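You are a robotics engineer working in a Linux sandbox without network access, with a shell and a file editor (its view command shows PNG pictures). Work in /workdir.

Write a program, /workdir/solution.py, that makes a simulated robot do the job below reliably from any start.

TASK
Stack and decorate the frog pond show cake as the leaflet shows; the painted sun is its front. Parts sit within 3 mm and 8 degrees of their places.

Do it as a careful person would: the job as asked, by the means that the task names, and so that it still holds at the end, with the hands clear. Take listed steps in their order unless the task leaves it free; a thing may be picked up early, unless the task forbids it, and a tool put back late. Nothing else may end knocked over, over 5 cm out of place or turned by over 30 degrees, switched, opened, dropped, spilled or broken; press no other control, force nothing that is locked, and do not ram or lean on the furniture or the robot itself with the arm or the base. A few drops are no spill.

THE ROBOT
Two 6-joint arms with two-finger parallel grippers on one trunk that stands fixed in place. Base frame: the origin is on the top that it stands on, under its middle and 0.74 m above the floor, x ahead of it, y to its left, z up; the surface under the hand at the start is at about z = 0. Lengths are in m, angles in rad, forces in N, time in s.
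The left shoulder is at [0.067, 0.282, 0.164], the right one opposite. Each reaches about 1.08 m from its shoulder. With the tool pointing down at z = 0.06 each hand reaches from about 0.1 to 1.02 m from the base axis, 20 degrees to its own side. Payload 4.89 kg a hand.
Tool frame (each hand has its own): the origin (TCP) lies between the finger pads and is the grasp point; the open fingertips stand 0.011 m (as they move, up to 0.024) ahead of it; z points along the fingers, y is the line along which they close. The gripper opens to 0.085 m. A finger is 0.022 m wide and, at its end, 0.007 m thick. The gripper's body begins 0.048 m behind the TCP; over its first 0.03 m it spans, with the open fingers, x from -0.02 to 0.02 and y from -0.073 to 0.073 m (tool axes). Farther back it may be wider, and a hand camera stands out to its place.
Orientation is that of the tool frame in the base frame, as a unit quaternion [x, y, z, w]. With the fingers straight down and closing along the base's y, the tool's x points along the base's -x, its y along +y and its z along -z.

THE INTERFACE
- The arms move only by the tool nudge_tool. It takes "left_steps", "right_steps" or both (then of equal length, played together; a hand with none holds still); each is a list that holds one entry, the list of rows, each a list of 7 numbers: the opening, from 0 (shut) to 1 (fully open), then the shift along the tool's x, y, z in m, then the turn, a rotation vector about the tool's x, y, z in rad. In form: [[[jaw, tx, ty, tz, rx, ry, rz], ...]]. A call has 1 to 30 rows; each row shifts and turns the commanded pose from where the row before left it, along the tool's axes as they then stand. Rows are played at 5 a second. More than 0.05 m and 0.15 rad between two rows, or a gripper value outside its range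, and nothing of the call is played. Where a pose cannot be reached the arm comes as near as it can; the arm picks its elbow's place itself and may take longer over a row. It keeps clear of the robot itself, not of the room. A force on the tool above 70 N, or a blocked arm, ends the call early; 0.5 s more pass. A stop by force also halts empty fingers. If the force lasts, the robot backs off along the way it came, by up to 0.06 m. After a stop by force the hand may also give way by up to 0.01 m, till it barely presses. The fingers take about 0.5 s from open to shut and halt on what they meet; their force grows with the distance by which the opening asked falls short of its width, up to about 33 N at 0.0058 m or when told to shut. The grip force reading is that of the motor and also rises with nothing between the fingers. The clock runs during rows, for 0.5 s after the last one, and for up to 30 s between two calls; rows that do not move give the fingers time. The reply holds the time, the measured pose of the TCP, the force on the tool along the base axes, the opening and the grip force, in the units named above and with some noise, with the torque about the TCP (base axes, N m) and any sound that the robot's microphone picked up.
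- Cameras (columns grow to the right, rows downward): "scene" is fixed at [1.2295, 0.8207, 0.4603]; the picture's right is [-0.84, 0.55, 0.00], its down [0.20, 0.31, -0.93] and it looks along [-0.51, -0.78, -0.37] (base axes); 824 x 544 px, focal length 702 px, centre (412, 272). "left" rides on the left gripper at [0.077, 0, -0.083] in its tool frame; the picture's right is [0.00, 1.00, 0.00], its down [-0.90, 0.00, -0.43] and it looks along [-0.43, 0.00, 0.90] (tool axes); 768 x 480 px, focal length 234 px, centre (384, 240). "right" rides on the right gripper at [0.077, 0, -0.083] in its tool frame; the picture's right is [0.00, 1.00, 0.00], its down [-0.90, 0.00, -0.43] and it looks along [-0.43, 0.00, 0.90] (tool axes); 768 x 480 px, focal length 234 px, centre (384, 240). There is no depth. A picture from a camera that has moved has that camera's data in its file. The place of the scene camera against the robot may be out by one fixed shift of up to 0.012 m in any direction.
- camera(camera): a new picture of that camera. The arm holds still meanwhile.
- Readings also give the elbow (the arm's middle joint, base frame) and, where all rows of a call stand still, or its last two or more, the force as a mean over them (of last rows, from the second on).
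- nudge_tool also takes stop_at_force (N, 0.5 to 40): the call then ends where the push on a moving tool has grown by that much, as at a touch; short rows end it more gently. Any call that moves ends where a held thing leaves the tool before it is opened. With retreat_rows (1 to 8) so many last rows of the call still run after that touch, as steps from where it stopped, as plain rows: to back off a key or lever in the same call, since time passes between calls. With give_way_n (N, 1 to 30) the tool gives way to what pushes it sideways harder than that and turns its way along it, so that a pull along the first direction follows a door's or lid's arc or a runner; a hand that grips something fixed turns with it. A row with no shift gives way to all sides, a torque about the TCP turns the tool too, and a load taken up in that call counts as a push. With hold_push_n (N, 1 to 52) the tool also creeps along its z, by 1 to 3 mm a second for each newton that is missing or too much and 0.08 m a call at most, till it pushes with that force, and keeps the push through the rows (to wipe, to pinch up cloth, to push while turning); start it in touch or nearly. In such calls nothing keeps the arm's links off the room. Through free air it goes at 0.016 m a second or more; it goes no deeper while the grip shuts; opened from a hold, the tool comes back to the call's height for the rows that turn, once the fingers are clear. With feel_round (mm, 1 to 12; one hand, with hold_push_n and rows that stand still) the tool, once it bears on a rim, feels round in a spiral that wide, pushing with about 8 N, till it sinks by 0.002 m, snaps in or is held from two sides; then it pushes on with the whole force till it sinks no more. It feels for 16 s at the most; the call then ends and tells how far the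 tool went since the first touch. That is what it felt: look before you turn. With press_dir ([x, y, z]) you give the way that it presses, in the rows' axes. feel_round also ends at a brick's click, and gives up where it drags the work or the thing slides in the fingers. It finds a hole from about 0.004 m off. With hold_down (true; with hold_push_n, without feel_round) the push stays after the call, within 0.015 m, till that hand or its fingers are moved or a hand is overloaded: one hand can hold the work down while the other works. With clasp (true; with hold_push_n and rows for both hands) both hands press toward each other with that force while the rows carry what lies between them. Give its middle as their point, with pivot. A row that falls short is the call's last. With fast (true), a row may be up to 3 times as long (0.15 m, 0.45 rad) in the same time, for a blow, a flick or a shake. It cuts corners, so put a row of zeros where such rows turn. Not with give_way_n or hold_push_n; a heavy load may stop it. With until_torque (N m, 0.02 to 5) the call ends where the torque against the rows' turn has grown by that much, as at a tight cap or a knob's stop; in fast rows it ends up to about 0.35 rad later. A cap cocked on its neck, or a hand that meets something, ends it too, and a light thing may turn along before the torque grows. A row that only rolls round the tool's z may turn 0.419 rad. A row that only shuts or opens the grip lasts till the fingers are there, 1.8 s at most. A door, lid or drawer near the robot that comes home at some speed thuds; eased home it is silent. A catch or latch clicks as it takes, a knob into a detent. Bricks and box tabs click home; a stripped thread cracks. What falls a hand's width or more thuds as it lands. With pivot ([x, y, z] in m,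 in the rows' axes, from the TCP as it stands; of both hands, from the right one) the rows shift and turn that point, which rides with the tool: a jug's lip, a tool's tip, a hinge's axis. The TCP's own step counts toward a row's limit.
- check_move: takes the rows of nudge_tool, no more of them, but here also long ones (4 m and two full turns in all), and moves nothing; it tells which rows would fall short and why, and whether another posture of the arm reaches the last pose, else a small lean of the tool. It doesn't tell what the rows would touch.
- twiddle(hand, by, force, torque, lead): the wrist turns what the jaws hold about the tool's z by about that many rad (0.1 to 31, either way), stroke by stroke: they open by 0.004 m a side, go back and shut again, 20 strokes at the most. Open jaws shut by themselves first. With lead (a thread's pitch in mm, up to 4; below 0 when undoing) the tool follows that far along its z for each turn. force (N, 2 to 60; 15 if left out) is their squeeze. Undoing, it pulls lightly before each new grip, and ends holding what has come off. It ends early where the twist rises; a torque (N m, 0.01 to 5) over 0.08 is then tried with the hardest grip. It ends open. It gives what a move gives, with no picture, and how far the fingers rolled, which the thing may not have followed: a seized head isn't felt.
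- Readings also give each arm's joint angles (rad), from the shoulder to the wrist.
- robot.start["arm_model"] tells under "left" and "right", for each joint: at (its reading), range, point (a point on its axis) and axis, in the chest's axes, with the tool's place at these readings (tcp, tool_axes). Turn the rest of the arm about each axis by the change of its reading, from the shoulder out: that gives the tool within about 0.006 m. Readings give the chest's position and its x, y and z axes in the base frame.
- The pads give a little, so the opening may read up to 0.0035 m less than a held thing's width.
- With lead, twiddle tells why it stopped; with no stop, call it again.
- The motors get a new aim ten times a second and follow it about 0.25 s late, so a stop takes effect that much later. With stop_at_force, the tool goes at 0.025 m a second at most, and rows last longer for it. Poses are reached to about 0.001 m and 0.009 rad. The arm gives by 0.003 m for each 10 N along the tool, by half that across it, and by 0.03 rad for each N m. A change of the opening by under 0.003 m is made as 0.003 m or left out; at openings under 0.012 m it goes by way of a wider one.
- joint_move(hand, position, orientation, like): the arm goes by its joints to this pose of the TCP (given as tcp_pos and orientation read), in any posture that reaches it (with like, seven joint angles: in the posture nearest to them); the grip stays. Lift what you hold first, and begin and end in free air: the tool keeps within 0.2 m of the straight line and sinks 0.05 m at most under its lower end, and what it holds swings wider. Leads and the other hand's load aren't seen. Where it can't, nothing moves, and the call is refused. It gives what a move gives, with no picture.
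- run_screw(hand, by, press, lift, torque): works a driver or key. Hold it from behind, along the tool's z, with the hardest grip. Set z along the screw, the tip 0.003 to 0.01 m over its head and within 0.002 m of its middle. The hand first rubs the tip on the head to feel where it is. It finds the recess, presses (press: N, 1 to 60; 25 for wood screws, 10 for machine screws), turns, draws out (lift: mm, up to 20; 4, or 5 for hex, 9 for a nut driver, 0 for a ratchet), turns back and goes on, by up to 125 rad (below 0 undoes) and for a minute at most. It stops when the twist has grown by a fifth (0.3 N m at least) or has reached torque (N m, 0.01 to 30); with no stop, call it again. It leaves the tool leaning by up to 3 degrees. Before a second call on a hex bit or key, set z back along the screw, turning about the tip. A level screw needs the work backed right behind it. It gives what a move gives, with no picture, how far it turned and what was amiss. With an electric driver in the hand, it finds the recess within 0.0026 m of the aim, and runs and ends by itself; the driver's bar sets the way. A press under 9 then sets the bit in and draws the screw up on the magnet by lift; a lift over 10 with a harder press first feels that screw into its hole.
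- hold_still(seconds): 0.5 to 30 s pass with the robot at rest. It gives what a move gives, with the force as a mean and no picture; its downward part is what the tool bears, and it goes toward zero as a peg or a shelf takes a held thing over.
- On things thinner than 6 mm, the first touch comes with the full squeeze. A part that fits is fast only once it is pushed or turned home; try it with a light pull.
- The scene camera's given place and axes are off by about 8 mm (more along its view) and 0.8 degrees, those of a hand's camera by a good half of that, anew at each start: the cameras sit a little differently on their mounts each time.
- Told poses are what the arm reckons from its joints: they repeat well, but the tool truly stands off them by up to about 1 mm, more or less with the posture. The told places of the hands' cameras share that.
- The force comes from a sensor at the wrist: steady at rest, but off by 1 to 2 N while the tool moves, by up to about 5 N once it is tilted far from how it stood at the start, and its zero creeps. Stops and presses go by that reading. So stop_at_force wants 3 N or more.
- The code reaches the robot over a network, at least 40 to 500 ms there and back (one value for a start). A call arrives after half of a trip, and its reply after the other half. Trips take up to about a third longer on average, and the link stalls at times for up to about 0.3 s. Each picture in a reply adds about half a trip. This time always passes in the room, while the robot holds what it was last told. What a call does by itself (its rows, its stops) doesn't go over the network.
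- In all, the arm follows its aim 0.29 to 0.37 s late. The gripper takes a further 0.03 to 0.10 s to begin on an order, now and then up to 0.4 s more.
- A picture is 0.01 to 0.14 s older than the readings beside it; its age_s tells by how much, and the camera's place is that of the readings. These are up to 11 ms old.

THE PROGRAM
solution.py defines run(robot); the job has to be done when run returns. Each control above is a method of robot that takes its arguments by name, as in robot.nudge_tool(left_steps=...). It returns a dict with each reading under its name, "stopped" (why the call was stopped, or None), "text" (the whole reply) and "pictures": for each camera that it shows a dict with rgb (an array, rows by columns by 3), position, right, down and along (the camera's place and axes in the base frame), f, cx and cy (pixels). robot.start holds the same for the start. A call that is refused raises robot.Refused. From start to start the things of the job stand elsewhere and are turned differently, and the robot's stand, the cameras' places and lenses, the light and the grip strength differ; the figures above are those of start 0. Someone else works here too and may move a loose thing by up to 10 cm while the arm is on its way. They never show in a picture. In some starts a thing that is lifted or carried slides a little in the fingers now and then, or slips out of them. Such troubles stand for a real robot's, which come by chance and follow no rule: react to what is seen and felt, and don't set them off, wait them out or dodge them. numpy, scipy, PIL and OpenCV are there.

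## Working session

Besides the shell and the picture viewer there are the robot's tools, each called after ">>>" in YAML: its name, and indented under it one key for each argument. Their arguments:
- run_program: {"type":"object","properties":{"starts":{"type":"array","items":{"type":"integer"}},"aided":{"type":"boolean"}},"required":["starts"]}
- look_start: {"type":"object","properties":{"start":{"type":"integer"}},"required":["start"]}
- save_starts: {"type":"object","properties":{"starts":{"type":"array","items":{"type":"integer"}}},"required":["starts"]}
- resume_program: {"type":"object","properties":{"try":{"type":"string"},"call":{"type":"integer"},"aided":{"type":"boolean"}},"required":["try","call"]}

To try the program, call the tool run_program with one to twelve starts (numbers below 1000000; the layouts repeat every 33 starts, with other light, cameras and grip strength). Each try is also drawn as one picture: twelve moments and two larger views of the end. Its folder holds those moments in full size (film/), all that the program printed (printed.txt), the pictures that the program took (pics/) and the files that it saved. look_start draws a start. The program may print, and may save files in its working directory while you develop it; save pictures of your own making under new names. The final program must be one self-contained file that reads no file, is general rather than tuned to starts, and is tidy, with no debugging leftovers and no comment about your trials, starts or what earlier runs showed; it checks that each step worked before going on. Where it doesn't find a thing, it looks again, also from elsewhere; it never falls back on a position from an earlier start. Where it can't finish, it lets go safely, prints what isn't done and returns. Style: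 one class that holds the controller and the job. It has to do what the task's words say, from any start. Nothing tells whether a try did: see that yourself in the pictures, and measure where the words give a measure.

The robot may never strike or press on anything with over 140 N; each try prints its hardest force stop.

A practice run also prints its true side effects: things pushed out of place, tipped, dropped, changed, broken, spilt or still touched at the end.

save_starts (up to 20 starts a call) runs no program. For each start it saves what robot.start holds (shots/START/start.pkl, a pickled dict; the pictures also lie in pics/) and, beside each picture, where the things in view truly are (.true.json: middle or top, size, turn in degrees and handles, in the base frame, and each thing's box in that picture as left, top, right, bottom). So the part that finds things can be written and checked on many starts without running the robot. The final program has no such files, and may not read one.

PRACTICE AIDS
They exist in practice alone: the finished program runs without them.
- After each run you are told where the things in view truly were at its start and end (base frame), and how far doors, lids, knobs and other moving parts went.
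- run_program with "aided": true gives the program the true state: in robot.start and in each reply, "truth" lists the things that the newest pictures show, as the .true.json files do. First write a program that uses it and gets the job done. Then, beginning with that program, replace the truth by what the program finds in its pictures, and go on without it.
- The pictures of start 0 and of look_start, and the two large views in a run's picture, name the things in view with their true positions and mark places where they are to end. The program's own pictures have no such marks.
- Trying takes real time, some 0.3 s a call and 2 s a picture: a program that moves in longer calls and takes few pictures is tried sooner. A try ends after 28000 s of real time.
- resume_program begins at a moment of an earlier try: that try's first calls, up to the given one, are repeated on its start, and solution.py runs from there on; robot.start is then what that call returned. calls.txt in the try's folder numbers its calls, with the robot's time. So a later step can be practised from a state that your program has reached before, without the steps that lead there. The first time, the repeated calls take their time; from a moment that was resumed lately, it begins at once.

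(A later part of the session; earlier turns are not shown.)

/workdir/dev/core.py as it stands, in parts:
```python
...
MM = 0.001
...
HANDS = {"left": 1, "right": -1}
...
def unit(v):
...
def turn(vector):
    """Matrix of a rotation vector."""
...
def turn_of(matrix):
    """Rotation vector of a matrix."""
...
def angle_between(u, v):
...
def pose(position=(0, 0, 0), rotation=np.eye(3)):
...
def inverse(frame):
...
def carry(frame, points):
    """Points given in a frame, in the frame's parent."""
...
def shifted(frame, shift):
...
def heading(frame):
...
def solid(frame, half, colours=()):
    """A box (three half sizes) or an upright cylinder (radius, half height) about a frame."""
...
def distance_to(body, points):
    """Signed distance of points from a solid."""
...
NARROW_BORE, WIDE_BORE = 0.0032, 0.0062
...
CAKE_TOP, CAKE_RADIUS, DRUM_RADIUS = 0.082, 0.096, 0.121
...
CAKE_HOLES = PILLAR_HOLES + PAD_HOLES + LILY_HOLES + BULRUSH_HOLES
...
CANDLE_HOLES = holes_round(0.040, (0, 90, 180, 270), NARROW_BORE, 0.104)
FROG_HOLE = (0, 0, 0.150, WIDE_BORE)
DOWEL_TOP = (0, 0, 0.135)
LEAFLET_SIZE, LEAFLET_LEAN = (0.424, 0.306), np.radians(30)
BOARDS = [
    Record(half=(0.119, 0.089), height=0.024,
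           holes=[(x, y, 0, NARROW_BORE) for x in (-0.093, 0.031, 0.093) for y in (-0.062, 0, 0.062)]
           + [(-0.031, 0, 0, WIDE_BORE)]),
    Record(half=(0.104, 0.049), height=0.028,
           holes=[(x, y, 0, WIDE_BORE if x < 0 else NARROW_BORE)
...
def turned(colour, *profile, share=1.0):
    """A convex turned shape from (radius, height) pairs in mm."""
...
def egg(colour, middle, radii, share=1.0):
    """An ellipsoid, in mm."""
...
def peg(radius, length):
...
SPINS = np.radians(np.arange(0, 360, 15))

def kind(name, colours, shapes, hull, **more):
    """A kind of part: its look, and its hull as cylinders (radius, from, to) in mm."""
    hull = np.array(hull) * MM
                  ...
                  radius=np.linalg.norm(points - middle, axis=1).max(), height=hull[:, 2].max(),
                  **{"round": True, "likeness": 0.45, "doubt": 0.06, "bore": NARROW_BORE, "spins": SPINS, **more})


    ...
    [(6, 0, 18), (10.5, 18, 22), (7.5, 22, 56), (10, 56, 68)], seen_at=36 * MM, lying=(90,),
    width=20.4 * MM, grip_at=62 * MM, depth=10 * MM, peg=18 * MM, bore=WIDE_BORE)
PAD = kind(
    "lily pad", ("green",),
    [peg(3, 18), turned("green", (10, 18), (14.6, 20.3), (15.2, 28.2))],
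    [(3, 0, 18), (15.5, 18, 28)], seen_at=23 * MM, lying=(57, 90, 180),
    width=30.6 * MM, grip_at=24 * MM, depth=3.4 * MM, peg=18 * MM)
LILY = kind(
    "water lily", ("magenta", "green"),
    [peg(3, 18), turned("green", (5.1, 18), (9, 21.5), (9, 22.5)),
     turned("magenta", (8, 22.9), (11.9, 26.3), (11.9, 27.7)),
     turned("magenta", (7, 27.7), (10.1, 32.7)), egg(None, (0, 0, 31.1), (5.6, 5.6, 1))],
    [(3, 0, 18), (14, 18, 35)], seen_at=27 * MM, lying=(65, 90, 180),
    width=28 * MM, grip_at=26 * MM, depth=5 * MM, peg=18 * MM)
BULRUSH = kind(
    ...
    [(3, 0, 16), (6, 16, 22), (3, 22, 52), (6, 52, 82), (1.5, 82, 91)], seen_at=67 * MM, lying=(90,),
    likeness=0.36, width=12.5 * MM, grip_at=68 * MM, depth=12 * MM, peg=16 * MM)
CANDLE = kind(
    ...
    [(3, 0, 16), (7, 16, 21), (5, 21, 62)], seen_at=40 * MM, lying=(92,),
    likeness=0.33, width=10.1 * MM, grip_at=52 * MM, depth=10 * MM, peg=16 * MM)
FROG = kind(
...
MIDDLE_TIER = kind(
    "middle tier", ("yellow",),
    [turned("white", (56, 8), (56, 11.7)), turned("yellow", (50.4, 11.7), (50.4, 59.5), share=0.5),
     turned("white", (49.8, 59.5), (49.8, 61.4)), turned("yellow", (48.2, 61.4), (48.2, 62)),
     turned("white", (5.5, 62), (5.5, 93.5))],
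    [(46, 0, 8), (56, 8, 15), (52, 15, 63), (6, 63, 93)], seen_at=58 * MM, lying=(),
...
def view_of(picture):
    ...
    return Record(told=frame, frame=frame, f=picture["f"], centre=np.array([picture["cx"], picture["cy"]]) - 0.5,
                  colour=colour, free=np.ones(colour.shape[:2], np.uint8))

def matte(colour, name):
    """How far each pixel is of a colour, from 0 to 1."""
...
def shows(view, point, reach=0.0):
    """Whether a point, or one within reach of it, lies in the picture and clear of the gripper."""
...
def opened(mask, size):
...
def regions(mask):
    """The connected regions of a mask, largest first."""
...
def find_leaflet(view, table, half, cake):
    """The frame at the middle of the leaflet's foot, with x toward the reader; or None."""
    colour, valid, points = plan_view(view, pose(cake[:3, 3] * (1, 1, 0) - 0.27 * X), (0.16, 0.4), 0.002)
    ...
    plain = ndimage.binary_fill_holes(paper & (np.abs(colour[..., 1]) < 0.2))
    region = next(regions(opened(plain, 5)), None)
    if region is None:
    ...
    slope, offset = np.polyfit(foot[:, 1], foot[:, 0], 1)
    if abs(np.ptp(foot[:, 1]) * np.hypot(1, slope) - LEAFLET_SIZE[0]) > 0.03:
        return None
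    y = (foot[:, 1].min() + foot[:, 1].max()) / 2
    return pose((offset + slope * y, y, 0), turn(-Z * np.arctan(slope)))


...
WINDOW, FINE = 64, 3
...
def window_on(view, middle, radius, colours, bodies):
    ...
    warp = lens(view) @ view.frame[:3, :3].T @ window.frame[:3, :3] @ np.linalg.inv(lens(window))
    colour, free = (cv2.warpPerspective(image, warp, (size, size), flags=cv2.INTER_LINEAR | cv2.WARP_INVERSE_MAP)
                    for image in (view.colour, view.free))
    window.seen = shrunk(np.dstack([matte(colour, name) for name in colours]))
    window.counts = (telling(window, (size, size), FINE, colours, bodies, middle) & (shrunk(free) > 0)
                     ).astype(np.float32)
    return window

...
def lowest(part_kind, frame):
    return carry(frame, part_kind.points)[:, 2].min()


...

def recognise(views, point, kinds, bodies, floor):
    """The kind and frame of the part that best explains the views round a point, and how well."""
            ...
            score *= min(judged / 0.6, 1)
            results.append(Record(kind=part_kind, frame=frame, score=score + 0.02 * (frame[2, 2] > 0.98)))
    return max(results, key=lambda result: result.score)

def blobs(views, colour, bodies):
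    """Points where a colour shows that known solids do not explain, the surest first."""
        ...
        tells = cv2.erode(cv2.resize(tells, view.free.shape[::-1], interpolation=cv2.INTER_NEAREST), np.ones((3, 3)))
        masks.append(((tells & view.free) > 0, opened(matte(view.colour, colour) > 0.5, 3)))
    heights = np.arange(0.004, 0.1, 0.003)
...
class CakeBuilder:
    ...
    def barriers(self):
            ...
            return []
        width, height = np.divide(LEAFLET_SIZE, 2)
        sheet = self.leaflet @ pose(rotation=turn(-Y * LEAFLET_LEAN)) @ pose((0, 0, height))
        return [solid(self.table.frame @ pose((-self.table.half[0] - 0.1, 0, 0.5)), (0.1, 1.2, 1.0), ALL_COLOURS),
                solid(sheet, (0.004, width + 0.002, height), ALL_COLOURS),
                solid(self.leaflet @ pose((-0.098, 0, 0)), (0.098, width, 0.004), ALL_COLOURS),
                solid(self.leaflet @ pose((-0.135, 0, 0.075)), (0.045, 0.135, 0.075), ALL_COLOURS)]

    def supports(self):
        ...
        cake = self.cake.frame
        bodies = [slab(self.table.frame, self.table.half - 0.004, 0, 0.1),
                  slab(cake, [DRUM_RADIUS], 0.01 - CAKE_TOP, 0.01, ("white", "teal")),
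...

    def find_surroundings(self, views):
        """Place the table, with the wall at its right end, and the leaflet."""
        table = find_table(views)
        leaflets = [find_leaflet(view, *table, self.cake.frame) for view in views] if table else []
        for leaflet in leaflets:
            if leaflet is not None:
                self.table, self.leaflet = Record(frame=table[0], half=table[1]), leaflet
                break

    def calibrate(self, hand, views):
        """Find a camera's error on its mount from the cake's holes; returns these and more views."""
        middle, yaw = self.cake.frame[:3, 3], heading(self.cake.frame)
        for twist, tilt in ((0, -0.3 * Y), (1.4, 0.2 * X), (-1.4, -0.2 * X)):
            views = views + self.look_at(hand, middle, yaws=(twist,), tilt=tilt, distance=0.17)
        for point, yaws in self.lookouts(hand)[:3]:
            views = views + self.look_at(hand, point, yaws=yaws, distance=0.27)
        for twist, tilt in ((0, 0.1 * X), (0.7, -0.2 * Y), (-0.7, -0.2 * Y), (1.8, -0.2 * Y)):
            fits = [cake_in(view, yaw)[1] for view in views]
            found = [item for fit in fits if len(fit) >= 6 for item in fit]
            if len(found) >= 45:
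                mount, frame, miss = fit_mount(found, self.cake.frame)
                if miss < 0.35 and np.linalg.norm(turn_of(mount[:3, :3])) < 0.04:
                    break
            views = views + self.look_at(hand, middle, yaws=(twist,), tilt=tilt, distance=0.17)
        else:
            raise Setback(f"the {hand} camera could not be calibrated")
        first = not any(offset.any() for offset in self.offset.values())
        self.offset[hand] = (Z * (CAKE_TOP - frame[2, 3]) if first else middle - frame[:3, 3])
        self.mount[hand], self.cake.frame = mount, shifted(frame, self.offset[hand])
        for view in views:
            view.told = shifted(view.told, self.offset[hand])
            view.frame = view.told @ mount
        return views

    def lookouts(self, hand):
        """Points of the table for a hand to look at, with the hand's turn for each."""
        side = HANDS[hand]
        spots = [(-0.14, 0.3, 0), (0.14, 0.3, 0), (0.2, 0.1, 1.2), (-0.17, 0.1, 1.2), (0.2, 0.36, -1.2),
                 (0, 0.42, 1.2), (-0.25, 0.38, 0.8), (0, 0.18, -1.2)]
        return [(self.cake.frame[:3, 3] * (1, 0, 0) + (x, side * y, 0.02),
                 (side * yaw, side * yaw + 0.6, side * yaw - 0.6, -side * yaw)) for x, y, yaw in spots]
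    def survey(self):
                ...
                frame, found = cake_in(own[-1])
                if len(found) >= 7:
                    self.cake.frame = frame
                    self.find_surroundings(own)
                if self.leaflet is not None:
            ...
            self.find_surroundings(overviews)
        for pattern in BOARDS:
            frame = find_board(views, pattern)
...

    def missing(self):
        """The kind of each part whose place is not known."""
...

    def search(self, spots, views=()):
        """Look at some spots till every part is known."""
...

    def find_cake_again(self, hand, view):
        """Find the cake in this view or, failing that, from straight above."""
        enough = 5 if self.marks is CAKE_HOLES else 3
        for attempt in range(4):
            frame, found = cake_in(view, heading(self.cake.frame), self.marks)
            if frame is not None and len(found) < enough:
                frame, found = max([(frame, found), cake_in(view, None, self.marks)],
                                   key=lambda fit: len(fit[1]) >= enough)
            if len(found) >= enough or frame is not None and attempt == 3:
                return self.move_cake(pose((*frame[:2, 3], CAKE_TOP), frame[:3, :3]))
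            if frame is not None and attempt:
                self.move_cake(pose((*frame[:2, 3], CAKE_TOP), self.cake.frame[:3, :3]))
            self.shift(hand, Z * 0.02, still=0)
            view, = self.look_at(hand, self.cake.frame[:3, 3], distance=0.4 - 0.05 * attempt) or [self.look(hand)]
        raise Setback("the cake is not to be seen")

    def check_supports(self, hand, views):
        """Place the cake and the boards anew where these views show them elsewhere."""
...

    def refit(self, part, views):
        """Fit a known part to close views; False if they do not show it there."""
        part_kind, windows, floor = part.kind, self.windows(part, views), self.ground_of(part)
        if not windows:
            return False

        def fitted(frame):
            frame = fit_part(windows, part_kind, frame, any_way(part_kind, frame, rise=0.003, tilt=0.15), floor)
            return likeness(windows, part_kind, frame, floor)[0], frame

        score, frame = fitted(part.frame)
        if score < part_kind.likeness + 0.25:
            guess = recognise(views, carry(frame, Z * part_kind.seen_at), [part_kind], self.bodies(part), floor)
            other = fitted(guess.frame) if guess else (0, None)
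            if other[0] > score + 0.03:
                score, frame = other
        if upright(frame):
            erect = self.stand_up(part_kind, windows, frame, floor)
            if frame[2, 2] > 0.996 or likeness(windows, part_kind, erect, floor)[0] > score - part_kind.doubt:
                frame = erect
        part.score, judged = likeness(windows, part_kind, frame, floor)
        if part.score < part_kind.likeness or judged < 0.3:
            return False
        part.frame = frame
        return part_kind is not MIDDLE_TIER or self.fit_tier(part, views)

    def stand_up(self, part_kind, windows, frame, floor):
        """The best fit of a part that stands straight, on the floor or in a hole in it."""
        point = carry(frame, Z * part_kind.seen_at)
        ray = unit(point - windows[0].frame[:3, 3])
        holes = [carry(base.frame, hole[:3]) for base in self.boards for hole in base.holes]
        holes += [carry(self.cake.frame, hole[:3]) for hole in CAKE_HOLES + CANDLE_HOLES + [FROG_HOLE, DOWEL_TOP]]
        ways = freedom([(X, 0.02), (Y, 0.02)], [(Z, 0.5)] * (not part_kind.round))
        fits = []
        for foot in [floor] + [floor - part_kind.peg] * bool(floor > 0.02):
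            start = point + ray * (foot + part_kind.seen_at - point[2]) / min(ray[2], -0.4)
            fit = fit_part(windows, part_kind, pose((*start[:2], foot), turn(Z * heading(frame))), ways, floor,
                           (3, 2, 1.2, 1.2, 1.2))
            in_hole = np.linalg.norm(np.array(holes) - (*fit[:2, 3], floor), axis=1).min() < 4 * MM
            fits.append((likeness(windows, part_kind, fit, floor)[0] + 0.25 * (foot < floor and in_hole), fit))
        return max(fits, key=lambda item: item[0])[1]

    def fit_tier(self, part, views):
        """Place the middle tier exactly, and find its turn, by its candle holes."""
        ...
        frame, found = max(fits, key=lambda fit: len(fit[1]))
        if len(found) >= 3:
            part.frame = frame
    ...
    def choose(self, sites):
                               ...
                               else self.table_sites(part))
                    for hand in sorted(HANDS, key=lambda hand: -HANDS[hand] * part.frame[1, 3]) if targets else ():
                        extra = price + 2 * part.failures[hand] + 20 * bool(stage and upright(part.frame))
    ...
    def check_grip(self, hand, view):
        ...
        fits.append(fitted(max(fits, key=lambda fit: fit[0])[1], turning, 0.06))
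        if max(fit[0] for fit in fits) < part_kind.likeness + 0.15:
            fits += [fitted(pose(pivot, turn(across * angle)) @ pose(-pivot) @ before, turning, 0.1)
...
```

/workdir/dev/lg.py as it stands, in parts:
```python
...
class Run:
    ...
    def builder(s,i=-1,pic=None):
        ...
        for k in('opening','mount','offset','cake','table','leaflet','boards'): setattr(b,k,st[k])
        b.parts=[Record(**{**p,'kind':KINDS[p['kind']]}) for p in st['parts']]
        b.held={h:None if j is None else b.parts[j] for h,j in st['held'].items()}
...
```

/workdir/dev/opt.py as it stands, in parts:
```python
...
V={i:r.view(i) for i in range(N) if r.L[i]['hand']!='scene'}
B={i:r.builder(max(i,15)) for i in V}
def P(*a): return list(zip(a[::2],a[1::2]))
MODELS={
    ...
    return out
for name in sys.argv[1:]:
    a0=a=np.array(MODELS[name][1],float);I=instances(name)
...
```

View /workdir/v/a.png

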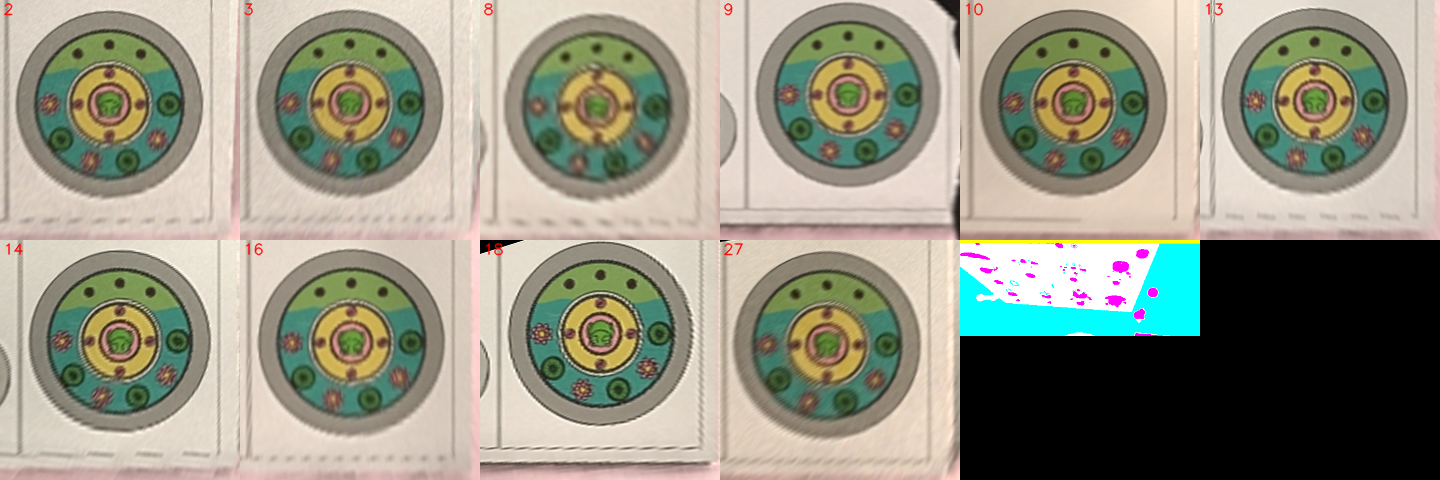

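```bash
cd /workdir/dev; cat > t9.py <<'E'
from lg import *
ims=[];lab=[]
for s,pt in ((27,(1.025,-.40,.01)),(27,(1.007,-.227,.02)),(9,(.889,.45,.02)),(9,(.767,.46,.012)),(13,(.763,.175,.01)),(18,(.881,.17,.015)),(9,(.667,.147,.012))):
    r=Run(f'010_start{s}');b=r.builder();pt=np.array(pt)
    V=sorted((v for v in (r.view(i) for i in range(1,len(r.L)-1)) if shows(v,pt)),key=lambda v:np.linalg.norm(v.frame[:3,3]-pt))[:3]
    for v in V: ims.append(crop(v,pt,0.05,[p for p in b.parts if np.linalg.norm(p.frame[:3,3]-pt)<0.12] if s!=18 else [],200));lab.append(f'{s} {np.linalg.norm(v.frame[:3,3]-pt):.2f}')
sheet(ims,'a',6,lab)
E
python t9.py
```

```text
(no output)
```

View /workdir/v/a.png

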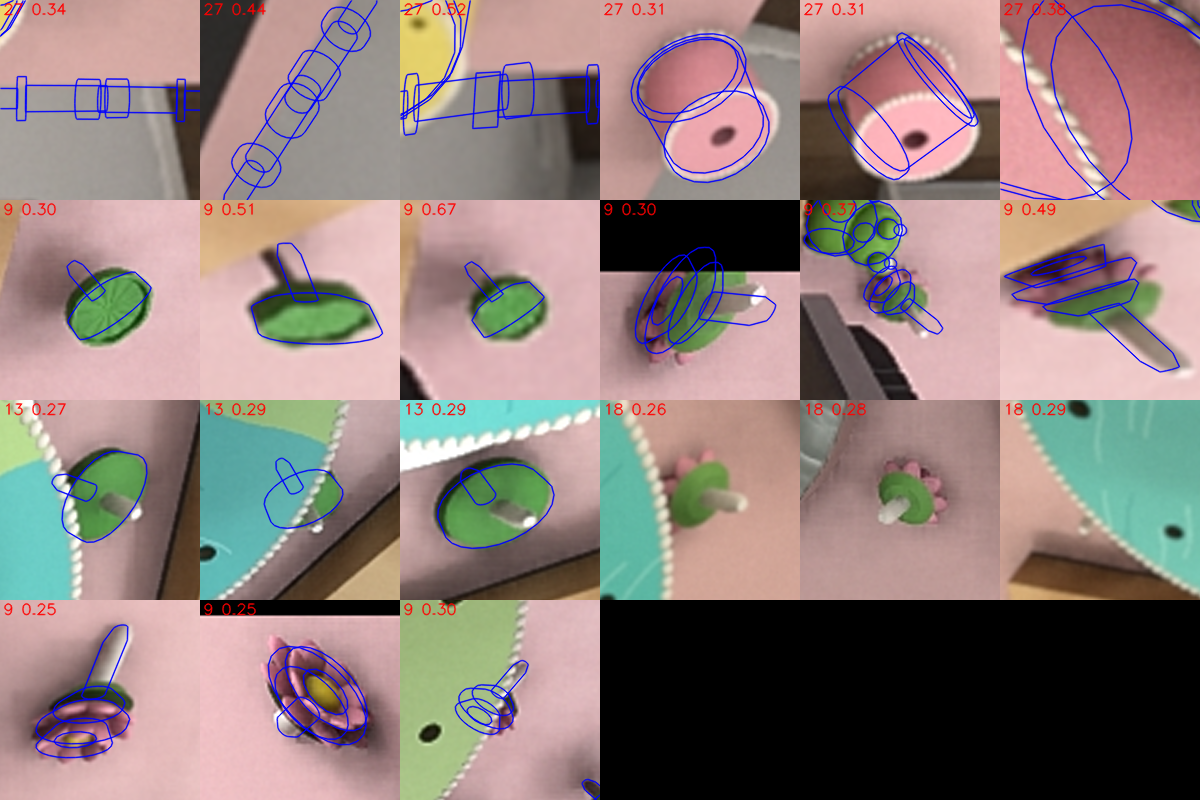

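```bash
cd /workdir/dev; cat > ed.py <<'E'
def sub(p,*pairs):
    p='/workdir/dev/src/'+p;s=open(p).read()
    for a,b in pairs:
        assert a in s,(p,a)
        s=s.replace(a,b)
    open(p,'w').write(s)
def between(p,a,b,new):
    p='/workdir/dev/src/'+p;s=open(p).read();i=s.index(a);j=s.index(b,i) if b else len(s)
    open(p,'w').write(s[:i]+new+s[j:])
E
python - <<'E'
from ed import *
sub('30_models.py',
('def kind(name, colours, shapes, hull, **more):\n    """A kind of part: its look, and its hull as cylinders (radius, from, to) in mm."""',
 'def kind(name, colours, shapes, hull, sure=0.6, **more):\n    """A kind of part: its look, its hull as cylinders (radius, from, to) in mm, and a likeness that leaves no doubt."""'),
('''**{"round": True, "likeness": 0.45, "doubt": 0.06, "bore": NARROW_BORE, "spins": SPINS, **more})''',
 '''sure=sure, likeness=0.75 * sure,
                  **{"round": True, "signs": colours[:1], "doubt": 0.06, "bore": NARROW_BORE, "spins": SPINS, **more})'''),
('    width=20.4 * MM','    sure=0.72, width=20.4 * MM'),('    width=30.6 * MM','    sure=0.68, width=30.6 * MM'),
('    width=28 * MM','    sure=0.55, signs=("magenta", "green"), width=28 * MM'),('likeness=0.36','sure=0.42'),('likeness=0.33','sure=0.42'),
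('"lily pad", ("green",)','"lily pad", ("green", "white")'),('"water lily", ("magenta", "green")','"water lily", ("magenta", "green", "white")'))
sub('40_vision.py',
('''colour=colour, free=np.ones(colour.shape[:2], np.uint8))''','''colour=colour, free=np.ones(colour.shape[:2], np.uint8),
                  unclipped=(picture["rgb"][..., 0] < 252).astype(np.uint8))'''),
('''    """The frame at the middle of the leaflet's foot, with x toward the reader; or None."""''',
 '''    """The frame at the middle of the leaflet's foot, with x toward the reader, and its doubt; or None."""'''),
('region = next(regions(opened(plain, 5)), None)','region = next(regions(ndimage.binary_opening(plain, np.ones((11, 11)))), None)'),
('''    if abs(np.ptp(foot[:, 1]) * np.hypot(1, slope) - LEAFLET_SIZE[0]) > 0.03:
        return None
    y = (foot[:, 1].min() + foot[:, 1].max()) / 2
    return pose((offset + slope * y, y, 0), turn(-Z * np.arctan(slope)))
''','''    doubt = abs(np.ptp(foot[:, 1]) * np.hypot(1, slope) - LEAFLET_SIZE[0]) / 2
    y = (foot[:, 1].min() + foot[:, 1].max()) / 2
    return Record(frame=pose((offset + slope * y, y, 0), turn(-Z * np.arctan(slope))), doubt=doubt) if doubt < 0.05 else None
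'''))
sub('50_parts.py',
('''    colour, free = (cv2.warpPerspective(image, warp, (size, size), flags=cv2.INTER_LINEAR | cv2.WARP_INVERSE_MAP)
                    for image in (view.colour, view.free))
''','''    colour, free, unclipped = (
        cv2.warpPerspective(image, warp, (size, size), flags=cv2.INTER_LINEAR | cv2.WARP_INVERSE_MAP)
        for image in (view.colour, view.free, view.unclipped))
'''),
('''    window.counts = (telling(window, (size, size), FINE, colours, bodies, middle) & (shrunk(free) > 0)
                     ).astype(np.float32)
''','''    sound = shrunk(np.dstack([free & unclipped if name in ("white", "rose", "magenta") else free for name in colours]))
    window.counts = (telling(window, (size, size), FINE, colours, bodies, middle) & (sound > 0)).astype(np.float32)
'''),
('score=score + 0.02 * (frame[2, 2] > 0.98)','score=score + min(part_kind.doubt / 2, 0.1) * (frame[2, 2] > 0.98)'),
('opened(matte(view.colour, colour) > 0.5, 3)))','opened(matte(view.colour, colour) * view.unclipped > 0.5, 3)))'))
sub('60_motion.py',
('''        width, height = np.divide(LEAFLET_SIZE, 2)
        sheet = self.leaflet @''','''        foot, width, height = self.leaflet.frame, LEAFLET_SIZE[0] / 2 + self.leaflet.doubt, LEAFLET_SIZE[1] / 2
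        sheet = foot @'''),('(0.004, width + 0.002, height)','(0.004, width, height)'),
('solid(self.leaflet @ pose((-0.098','solid(foot @ pose((-0.098'),('solid(self.leaflet @ pose((-0.135','solid(foot @ pose((-0.135'),
('self.table.half - 0.004, 0, 0.1','self.table.half - 0.014, 0, 0.1'))
between('70_survey.py','    def find_surroundings','    def lookouts','''    def find_surroundings(self, views):
        """Place the table, with the wall at its right end, and the leaflet."""
        table = find_table(views)
        leaflets = list(filter(None, (find_leaflet(view, *table, self.cake.frame) for view in views))) if table else []
        if leaflets:
            self.table = Record(frame=table[0], half=table[1])
            self.leaflet = min(leaflets, key=lambda leaflet: leaflet.doubt)

    def cake_holes_in(self, views):
        """The cake's holes in those of some views that show the cake where the latest one does."""
        fits = [fit for fit in (cake_in(view, heading(self.cake.frame)) for view in views) if len(fit[1]) >= 6]
        if fits:
            self.cake.frame = pose((*fits[-1][0][:2, 3], CAKE_TOP), fits[-1][0][:3, :3])
        return [item for frame, found in fits if np.linalg.norm((frame - self.cake.frame)[:2, 3]) < 0.018 for item in found]

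    def calibrate(self, hand, views):
        """Find a camera's error on its mount from the cake's holes; returns these and more views."""
        known = self.cake.frame[:3, 3] if any(offset.any() for offset in self.offset.values()) else None
        angles = [(0, -0.3 * Y), (1.4, 0.2 * X), (-1.4, -0.2 * X)]
        for twist, tilt in angles:
            views = views + self.look_at(hand, self.cake.frame[:3, 3], yaws=(twist,), tilt=tilt, distance=0.17)
        views = views + self.look_round(hand)
        for twist, tilt in angles + [(0, 0.1 * X), (0.7, -0.2 * Y), (-0.7, -0.2 * Y), (1.8, -0.2 * Y)]:
            found = self.cake_holes_in(views)
            turns = [heading(view.told) for view, _, _ in found]
            if len(found) >= 40 and np.ptp(np.unwrap(turns)) > 1.5:
                mount, frame, miss = fit_mount(found, self.cake.frame)
                if miss < 0.35 and np.linalg.norm(turn_of(mount[:3, :3])) < 0.04:
                    break
                for view in views:
                    view.frame = view.told
            views = views + self.look_at(hand, self.cake.frame[:3, 3], yaws=(twist,), tilt=tilt, distance=0.17)
        else:
            raise Setback(f"the {hand} camera could not be calibrated")
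        agrees = known is not None and np.linalg.norm((known - frame[:3, 3])[:2]) < 0.005
        self.offset[hand] = known - frame[:3, 3] if agrees else Z * (CAKE_TOP - frame[2, 3])
        self.mount[hand], self.cake.frame = mount, shifted(frame, self.offset[hand])
        for view in views:
            view.told = shifted(view.told, self.offset[hand])
            view.frame = view.told @ mount
        return views

    def look_round(self, hand):
        return [view for point, yaws in self.lookouts(hand)[:3] for view in self.look_at(hand, point, yaws=yaws, distance=0.27)]

''')
sub('70_survey.py',('if len(found) >= 7:','if len(found) >= 3:'),('self.cake.frame = frame\n                    self.find_surroundings(own)','self.cake.frame = pose((*frame[:2, 3], CAKE_TOP), frame[:3, :3])\n                    self.find_surroundings(own)'))
between('70_survey.py','        for pattern in BOARDS:','    def missing','''        if any(self.cake_strayed(view) for view in views):
            self.check_supports("right", self.look_at("right", self.cake.frame[:3, 3], distance=0.25))
            views = [view for view in views if not self.cake_strayed(view)]
            views += self.look_round("right") + self.look_round("left")
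        spots = [(hand, *spot) for hand in HANDS for spot in self.lookouts(hand)[3:]]
        for pattern in BOARDS:
            frame = find_board(views, pattern)
            for hand, point, yaws in spots:
                if frame is None:
                    views += self.look_at(hand, point, yaws=yaws, distance=0.27)
                    frame = find_board(views[-2:], pattern)
            if frame is not None:
                self.boards.append(Record(frame=frame, half=pattern.half, height=pattern.height, holes=pattern.holes))
        self.search(spots, views)

''')
between('70_survey.py','    def search(self',None,'''    def search(self, spots, views):
        """Find the missing parts in some views, looking closer at doubtful ones and on at further spots."""
        spots, checked = list(spots), []
        while True:
            self.discover(views)
            doubtful = [part for part in self.loose() if part.score < part.kind.sure and len(checked) < 8
                        and all(np.linalg.norm(carry(part.frame, part.kind.middle) - point) > 0.03 for point in checked)]
            if doubtful:
                checked.append(carry(doubtful[0].frame, doubtful[0].kind.middle))
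                for yaws in ((0.9, 0.4, 0), (-0.9, -0.4, 1.6)):
                    views = views + self.look_at(self.hands_for(checked[-1])[0], checked[-1], yaws=yaws, distance=0.19)
                self.forget(doubtful[0])
            elif self.missing() and spots:
                hand, point, yaws = min(spots, key=lambda spot: spot[0] != self.side_of(self.missing()[0]))
                spots = [spot for spot in spots if spot[1] is not point]
                views = views + self.look_at(hand, point, yaws=yaws, distance=0.27)
            else:
                break
        self.unseen = len(self.missing())

    def hands_for(self, point):
        """Both hands, the one on a point's side first."""
        return sorted(HANDS, key=lambda hand: -HANDS[hand] * point[1])

    def side_of(self, part_kind):
        """The hand on whose side a missing part is likelier: where it was last seen, or where its fellows are."""
        if self.last_seen is not None:
            return self.hands_for(self.last_seen)[0]
        return self.hands_for(sum((part.frame[:3, 3] for part in self.parts if part.kind is part_kind), np.zeros(3)))[0]

    def search_again(self):
        """Look round the place where a part was last seen, then over the whole table."""
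        point = self.cake.frame[:3, 3] if self.last_seen is None else self.last_seen
        hand = self.hands_for(point)[0]
        views = [view for yaws in ((0.6, 0, 1.2), (-0.9, -1.4, -0.4))
                 for view in self.look_at(hand, point, yaws=yaws, distance=0.27)]
        self.check_supports(hand, views[-1:])
        spots = [(hand, *spot) for hand in HANDS for spot in self.lookouts(hand)]
        self.search(sorted(spots, key=lambda spot: np.linalg.norm(spot[1] - point)),
                    [view for view in views if not self.cake_strayed(view)])

    def discover(self, views):
        """Add the missing parts that these views show, the clearest first."""
        unsure = []
        for colour in dict.fromkeys(colour for part_kind in self.missing() for colour in part_kind.signs):
            tried = []
            for point in blobs(views, colour, self.bodies()) if self.wanted(colour) else ():
                if self.wanted(colour) and self.in_the_open(point) and all(
                        np.linalg.norm(point - other) > 0.01 for other in tried):
                    tried.append(point)
                    part = recognise(views, point, self.wanted(colour), self.bodies(), self.ground)
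                    if part and part.score > part.kind.sure:
                        self.adopt(part)
                    elif part and part.score > part.kind.likeness:
                        unsure.append(part)
        for part in sorted(unsure, key=lambda part: -part.score / part.kind.sure):
            self.adopt(part)

    def wanted(self, colour):
        """The missing kinds that can be spotted by a colour."""
        return list({part_kind.name: part_kind for part_kind in self.missing() if colour in part_kind.signs}.values())

    def in_the_open(self, point):
        """Whether a point lies over the table and in nothing that is known."""
        return (min(distance_to(body, point) for body in self.bodies()) > MM
                and min(distance_to(body, point) for body in self.barriers()) > 0.012
                and (np.abs(carry(inverse(self.table.frame), point)[:2]) < self.table.half).all())

    def adopt(self, part):
        if any(part.kind is part_kind for part_kind in self.missing()) and self.in_the_open(
                carry(part.frame, Z * part.kind.seen_at)):
            self.parts.append(Record(**vars(part), placed=False, rests=0, failures=dict.fromkeys(HANDS, 0)))

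''')
between('50_parts.py','def recognise','def blobs','''def recognise(views, point, kinds, bodies, ground, again=True):
    """The kind and frame of the part that best explains the views round a point, and how well."""
    colours = tuple(dict.fromkeys(colour for part_kind in kinds for colour in part_kind.colours))
    witnesses = windows_on(views, point, max(part_kind.radius for part_kind in kinds) * 1.2, colours, bodies, 6)
    windows = witnesses[:3]
    if not windows:
        return None
    floor, ray = ground(point), unit(point - windows[0].frame[:3, 3])
    results = []
    for part_kind in kinds:
        def resting(rotation, depth=0.0):
            frame = pose(point - part_kind.seen_at * rotation[:, 2], rotation)
            return shifted(frame, ray * (floor - depth - lowest(part_kind, frame)) / min(ray[2], -0.4))

        guesses = [resting(rotation) for rotation in attitudes(part_kind)]
        guesses += [resting(guess[:3, :3], part_kind.peg) for guess in guesses if floor > 0.02 and guess[2, 2] > 0.99]
        guesses.sort(key=lambda guess: -likeness(windows, part_kind, guess, floor)[0] - 0.3 * (abs(guess[2, 2]) > 0.99))
        for guess in guesses[:6 if part_kind.round else 16]:
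            ways = any_way(part_kind, guess, rise=0.002, tilt=0.1)
            frame = fit_part(windows, part_kind, guess, ways, floor, (3, 3, 2, 1.2))
            score, judged = likeness(witnesses, part_kind, frame, floor)
            score = score * min(judged / 0.6, 1) + min(part_kind.doubt / 2, 0.1) * (frame[2, 2] > 0.98)
            results.append(Record(kind=part_kind, frame=frame, score=score))
    best = max(results, key=lambda result: result.score)
    centre = carry(best.frame, Z * best.kind.seen_at)
    if again and best.score > 0.3 and (abs(ground(centre) - floor) > 0.004 or np.linalg.norm(centre - point) > 0.012):
        return recognise(views, centre, kinds, bodies, ground, again=False)
    return best


''')
between('75_watch.py','    def find_cake_again','    def check_supports','''    def find_cake_again(self, hand, view):
        """Find the cake in this view or, failing that, from straight above."""
        for attempt in range(4):
            frame, found = cake_in(view, heading(self.cake.frame), self.marks)
            if frame is not None and len(found) < 3:
                frame, found = max([(frame, found), cake_in(view, None, self.marks)], key=lambda fit: len(fit[1]) >= 4)
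            if frame is not None and (attempt or len(found) >= 3):
                self.move_cake(pose((*frame[:2, 3], CAKE_TOP), (frame if len(found) >= 3 else self.cake.frame)[:3, :3]))
                if not self.cake_strayed(view) and (len(found) >= 3 or attempt == 3):
                    return
            self.shift(hand, Z * 0.02, still=0)
            view, = self.look_at(hand, self.cake.frame[:3, 3], distance=0.4 - 0.05 * attempt) or [self.look(hand)]
        raise Setback("the cake is not to be seen")

''')
between('75_watch.py','    def refit','    def fit_tier','''    def refit(self, part, views):
        """Fit a known part to close views; False if they do not show it there."""
        part_kind = part.kind

        def fitted(frame):
            windows, floor = self.windows(part, views, frame), self.ground(carry(frame, Z * part_kind.seen_at))
            if not windows:
                return 0, frame
            frame = fit_part(windows, part_kind, frame, any_way(part_kind, frame, rise=0.003, tilt=0.15), floor)
            score, judged = likeness(windows, part_kind, frame, floor)
            for tilt in np.radians((0, *part_kind.lying)):
                off = abs(angle_between(Z, frame[:3, 2]) - tilt)
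                if off < 0.25 and (part_kind.round or not tilt):
                    rest = self.at_rest(part_kind, windows, frame, tilt, floor)
                    rest_score = likeness(windows, part_kind, rest, floor)[0]
                    if off < 0.09 or rest_score > score - part_kind.doubt:
                        score, frame = max(score, rest_score), rest
            return score * min(judged / 0.4, 1), frame

        score, frame = fitted(part.frame)
        if score < part_kind.sure + 0.1:
            guess = recognise(views, carry(frame, Z * part_kind.seen_at), [part_kind], self.bodies(part), self.ground)
            other = fitted(guess.frame) if guess else (0, None)
            if other[0] > score + 0.03:
                score, frame = other
        if score < part_kind.likeness:
            return False
        part.score, part.frame = score, frame
        return part_kind is not MIDDLE_TIER or self.fit_tier(part, views)

    def at_rest(self, part_kind, windows, frame, tilt, floor):
        """The best fit of a part that rests at a given tilt, on the floor or in a hole in it."""
        point, axis = carry(frame, Z * part_kind.seen_at), frame[:3, 2]
        ray, lies = unit(point - windows[0].frame[:3, 3]), abs(np.cos(tilt)) < 0.9
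        rotation = turn(Z * (np.arctan2(axis[1], axis[0]) if lies else heading(frame))) @ turn(Y * tilt)
        holes = [carry(base.frame, hole[:3]) for base in self.boards for hole in base.holes]
        holes += [carry(self.cake.frame, hole[:3]) for hole in CAKE_HOLES + CANDLE_HOLES + [FROG_HOLE, DOWEL_TOP]]
        ways = freedom([(X, 0.02), (Y, 0.02)], [(Z, 0.5)] * int(lies or not part_kind.round))
        fits = []
        for foot in [floor] + [floor - part_kind.peg] * int(floor > 0.02 and not tilt):
            start = pose(point - part_kind.seen_at * rotation[:, 2], rotation)
            start = shifted(start, ray * (foot - lowest(part_kind, start)) / min(ray[2], -0.4))
            start = shifted(start, Z * (foot - lowest(part_kind, start)))
            fit = fit_part(windows, part_kind, start, ways, floor, (3, 2, 1.2, 1.2, 1.2))
            in_hole = np.linalg.norm(np.array(holes) - (*fit[:2, 3], floor), axis=1).min() < 4 * MM
            fits.append((likeness(windows, part_kind, fit, floor)[0] + 0.25 * (foot < floor and in_hole), fit))
        return max(fits, key=lambda item: item[0])[1]

''')
sub('50_parts.py',('''    return carry(frame, part_kind.points)[:, 2].min()
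''','''    """The height at which a part touches what it rests on."""
    points = part_kind.balls[:, :3] if abs(frame[2, 2]) > 0.9 or abs(frame[2, 2]) < 0.1 else part_kind.points
    return carry(frame, points)[:, 2].min()
'''))
sub('80_job.py',('sorted(HANDS, key=lambda hand: -HANDS[hand] * part.frame[1, 3]) if','self.hands_for(part.frame[:3, 3]) if'),
('< part_kind.likeness + 0.15:','< part_kind.sure:'))
s=open('lg.py').read()
s=s.replace("        b.parts=[Record","        if isinstance(b.leaflet,np.ndarray): b.leaflet=Record(frame=b.leaflet,doubt=0.002)\n        b.parts=[Record")
open('lg.py','w').write(s)
E
cat src/*.py > core.py
cat > opt2.py <<'E'
from lg import *
exec(open('opt.py').read().split("def P(*a)")[0].split('\n',1)[1].replace("B={i:r.builder(max(i,15)) for i in V}","B={i:r.builder(max(i,15)) for i in V}"))
src=open('opt.py').read();exec(src[src.index('def P(*a)'):src.index('for name in sys.argv')])
name='water lily'
MODELS[name]=(18,[3,6.5,10.3,20,22,8,22.5,12.2,26,27.7,7,10.1,32.7,5.6,31.1],lambda a:[peg(a[0],18),turned("green",(a[1],18),(a[2],a[3]),(a[2],a[4])),turned("magenta",(a[5],a[6]),(a[7],a[8]),(a[7],a[9])),turned("magenta",(a[10],a[9]),(a[11],a[12])),egg(None,(0,0,a[14]),(a[13],a[13],1))])
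I=instances(name)
for s,pt,tilt in((18,(.881,.17),180),(9,(.767,.46),180),(9,(.666,.146),65)):
    r2=Run(f'010_start{s}');b=r2.builder();V2=[r2.view(i) for i in range(1,len(r2.L)-1)]
    near=[p for p in b.parts if p.kind is LILY and np.linalg.norm(p.frame[:2,3]-pt)<0.05]
    if tilt==180: f=pose((*pt,0.035),turn(Y*np.pi))
    else:
        ax=near[0].frame[:3,2];f=pose((*near[0].frame[:2,3],0.0016),turn(Z*np.arctan2(ax[1],ax[0]))@turn(Y*np.radians(65)))
    W=windows_on(V2,carry(f,LILY.middle),LILY.radius,LILY.colours,b.bodies(*near),4);I+=[Record(W=W,frame=f,floor=0,f0=f)]*2
a0=a=np.array(MODELS[name][1],float)
def res(a):
    k=mk(name,a);return np.concatenate([cv2.GaussianBlur((drawn(w,k,i.frame,i.floor)-w.seen)*w.counts,(0,0),1).ravel() for i in I for w in i.W])
for it in range(8):
    k=mk(name,a)
    if it%2==0:
        for i in I: i.frame=fit_part(i.W,k,i.frame,freedom([(X,.005),(Y,.005)],[(Z,.2)]*int(abs(i.frame[2,2])<.9)),i.floor,(2.5,1.5,1.2))
    e=res(a);J=np.array([(res(a+d)-res(a-d))/0.8 for d in 0.4*np.eye(len(a))]);a=a+np.clip(np.linalg.solve(J@J.T+np.eye(len(a)),-J@e-(a-a0)),-1,1)
print(a.round(1).tolist(),[round(float(likeness(i.W,mk(name,a),i.frame,i.floor)[0]),2) for i in I])
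for s in (2,3,8,9,10,11,13,14,15,16,18,27):
    r=Run(f'010_start{s}');v=r.view(1);f,_=cake_in(v);l=find_leaflet(v,*find_table([v]),f);print(s,l and (l.frame[:2,3].round(3).tolist(),round(l.doubt*1e3)),end='; ')
E
python opt2.py
```

```text
[1.9, 5.3, 10.9, 23.2, 24.0, 8.6, 23.4, 11.8, 25.9, 27.7, 7.0, 10.5, 32.5, 5.6, 31.1] [0.7, 0.69, 0.73, 0.64, 0.78, 0.68, 0.65, 0.65, 0.52, 0.52, 0.69, 0.69]
2 ([0.567, 0.073], 2); 3 ([0.565, 0.05], 3); 8 ([0.577, 0.067], 2); 9 ([0.561, -0.019], 3); 10 ([0.57, 0.014], 3); 11 ([0.513, 0.049], 4); 13 ([0.571, 0.186], 3); 14 ([0.566, 0.017], 1); 15 ([0.574, 0.013], 3); 16 ([0.523, 0.168], 3); 18 ([0.578, 0.046], 2); 27 ([0.567, -0.03], 0); 
```

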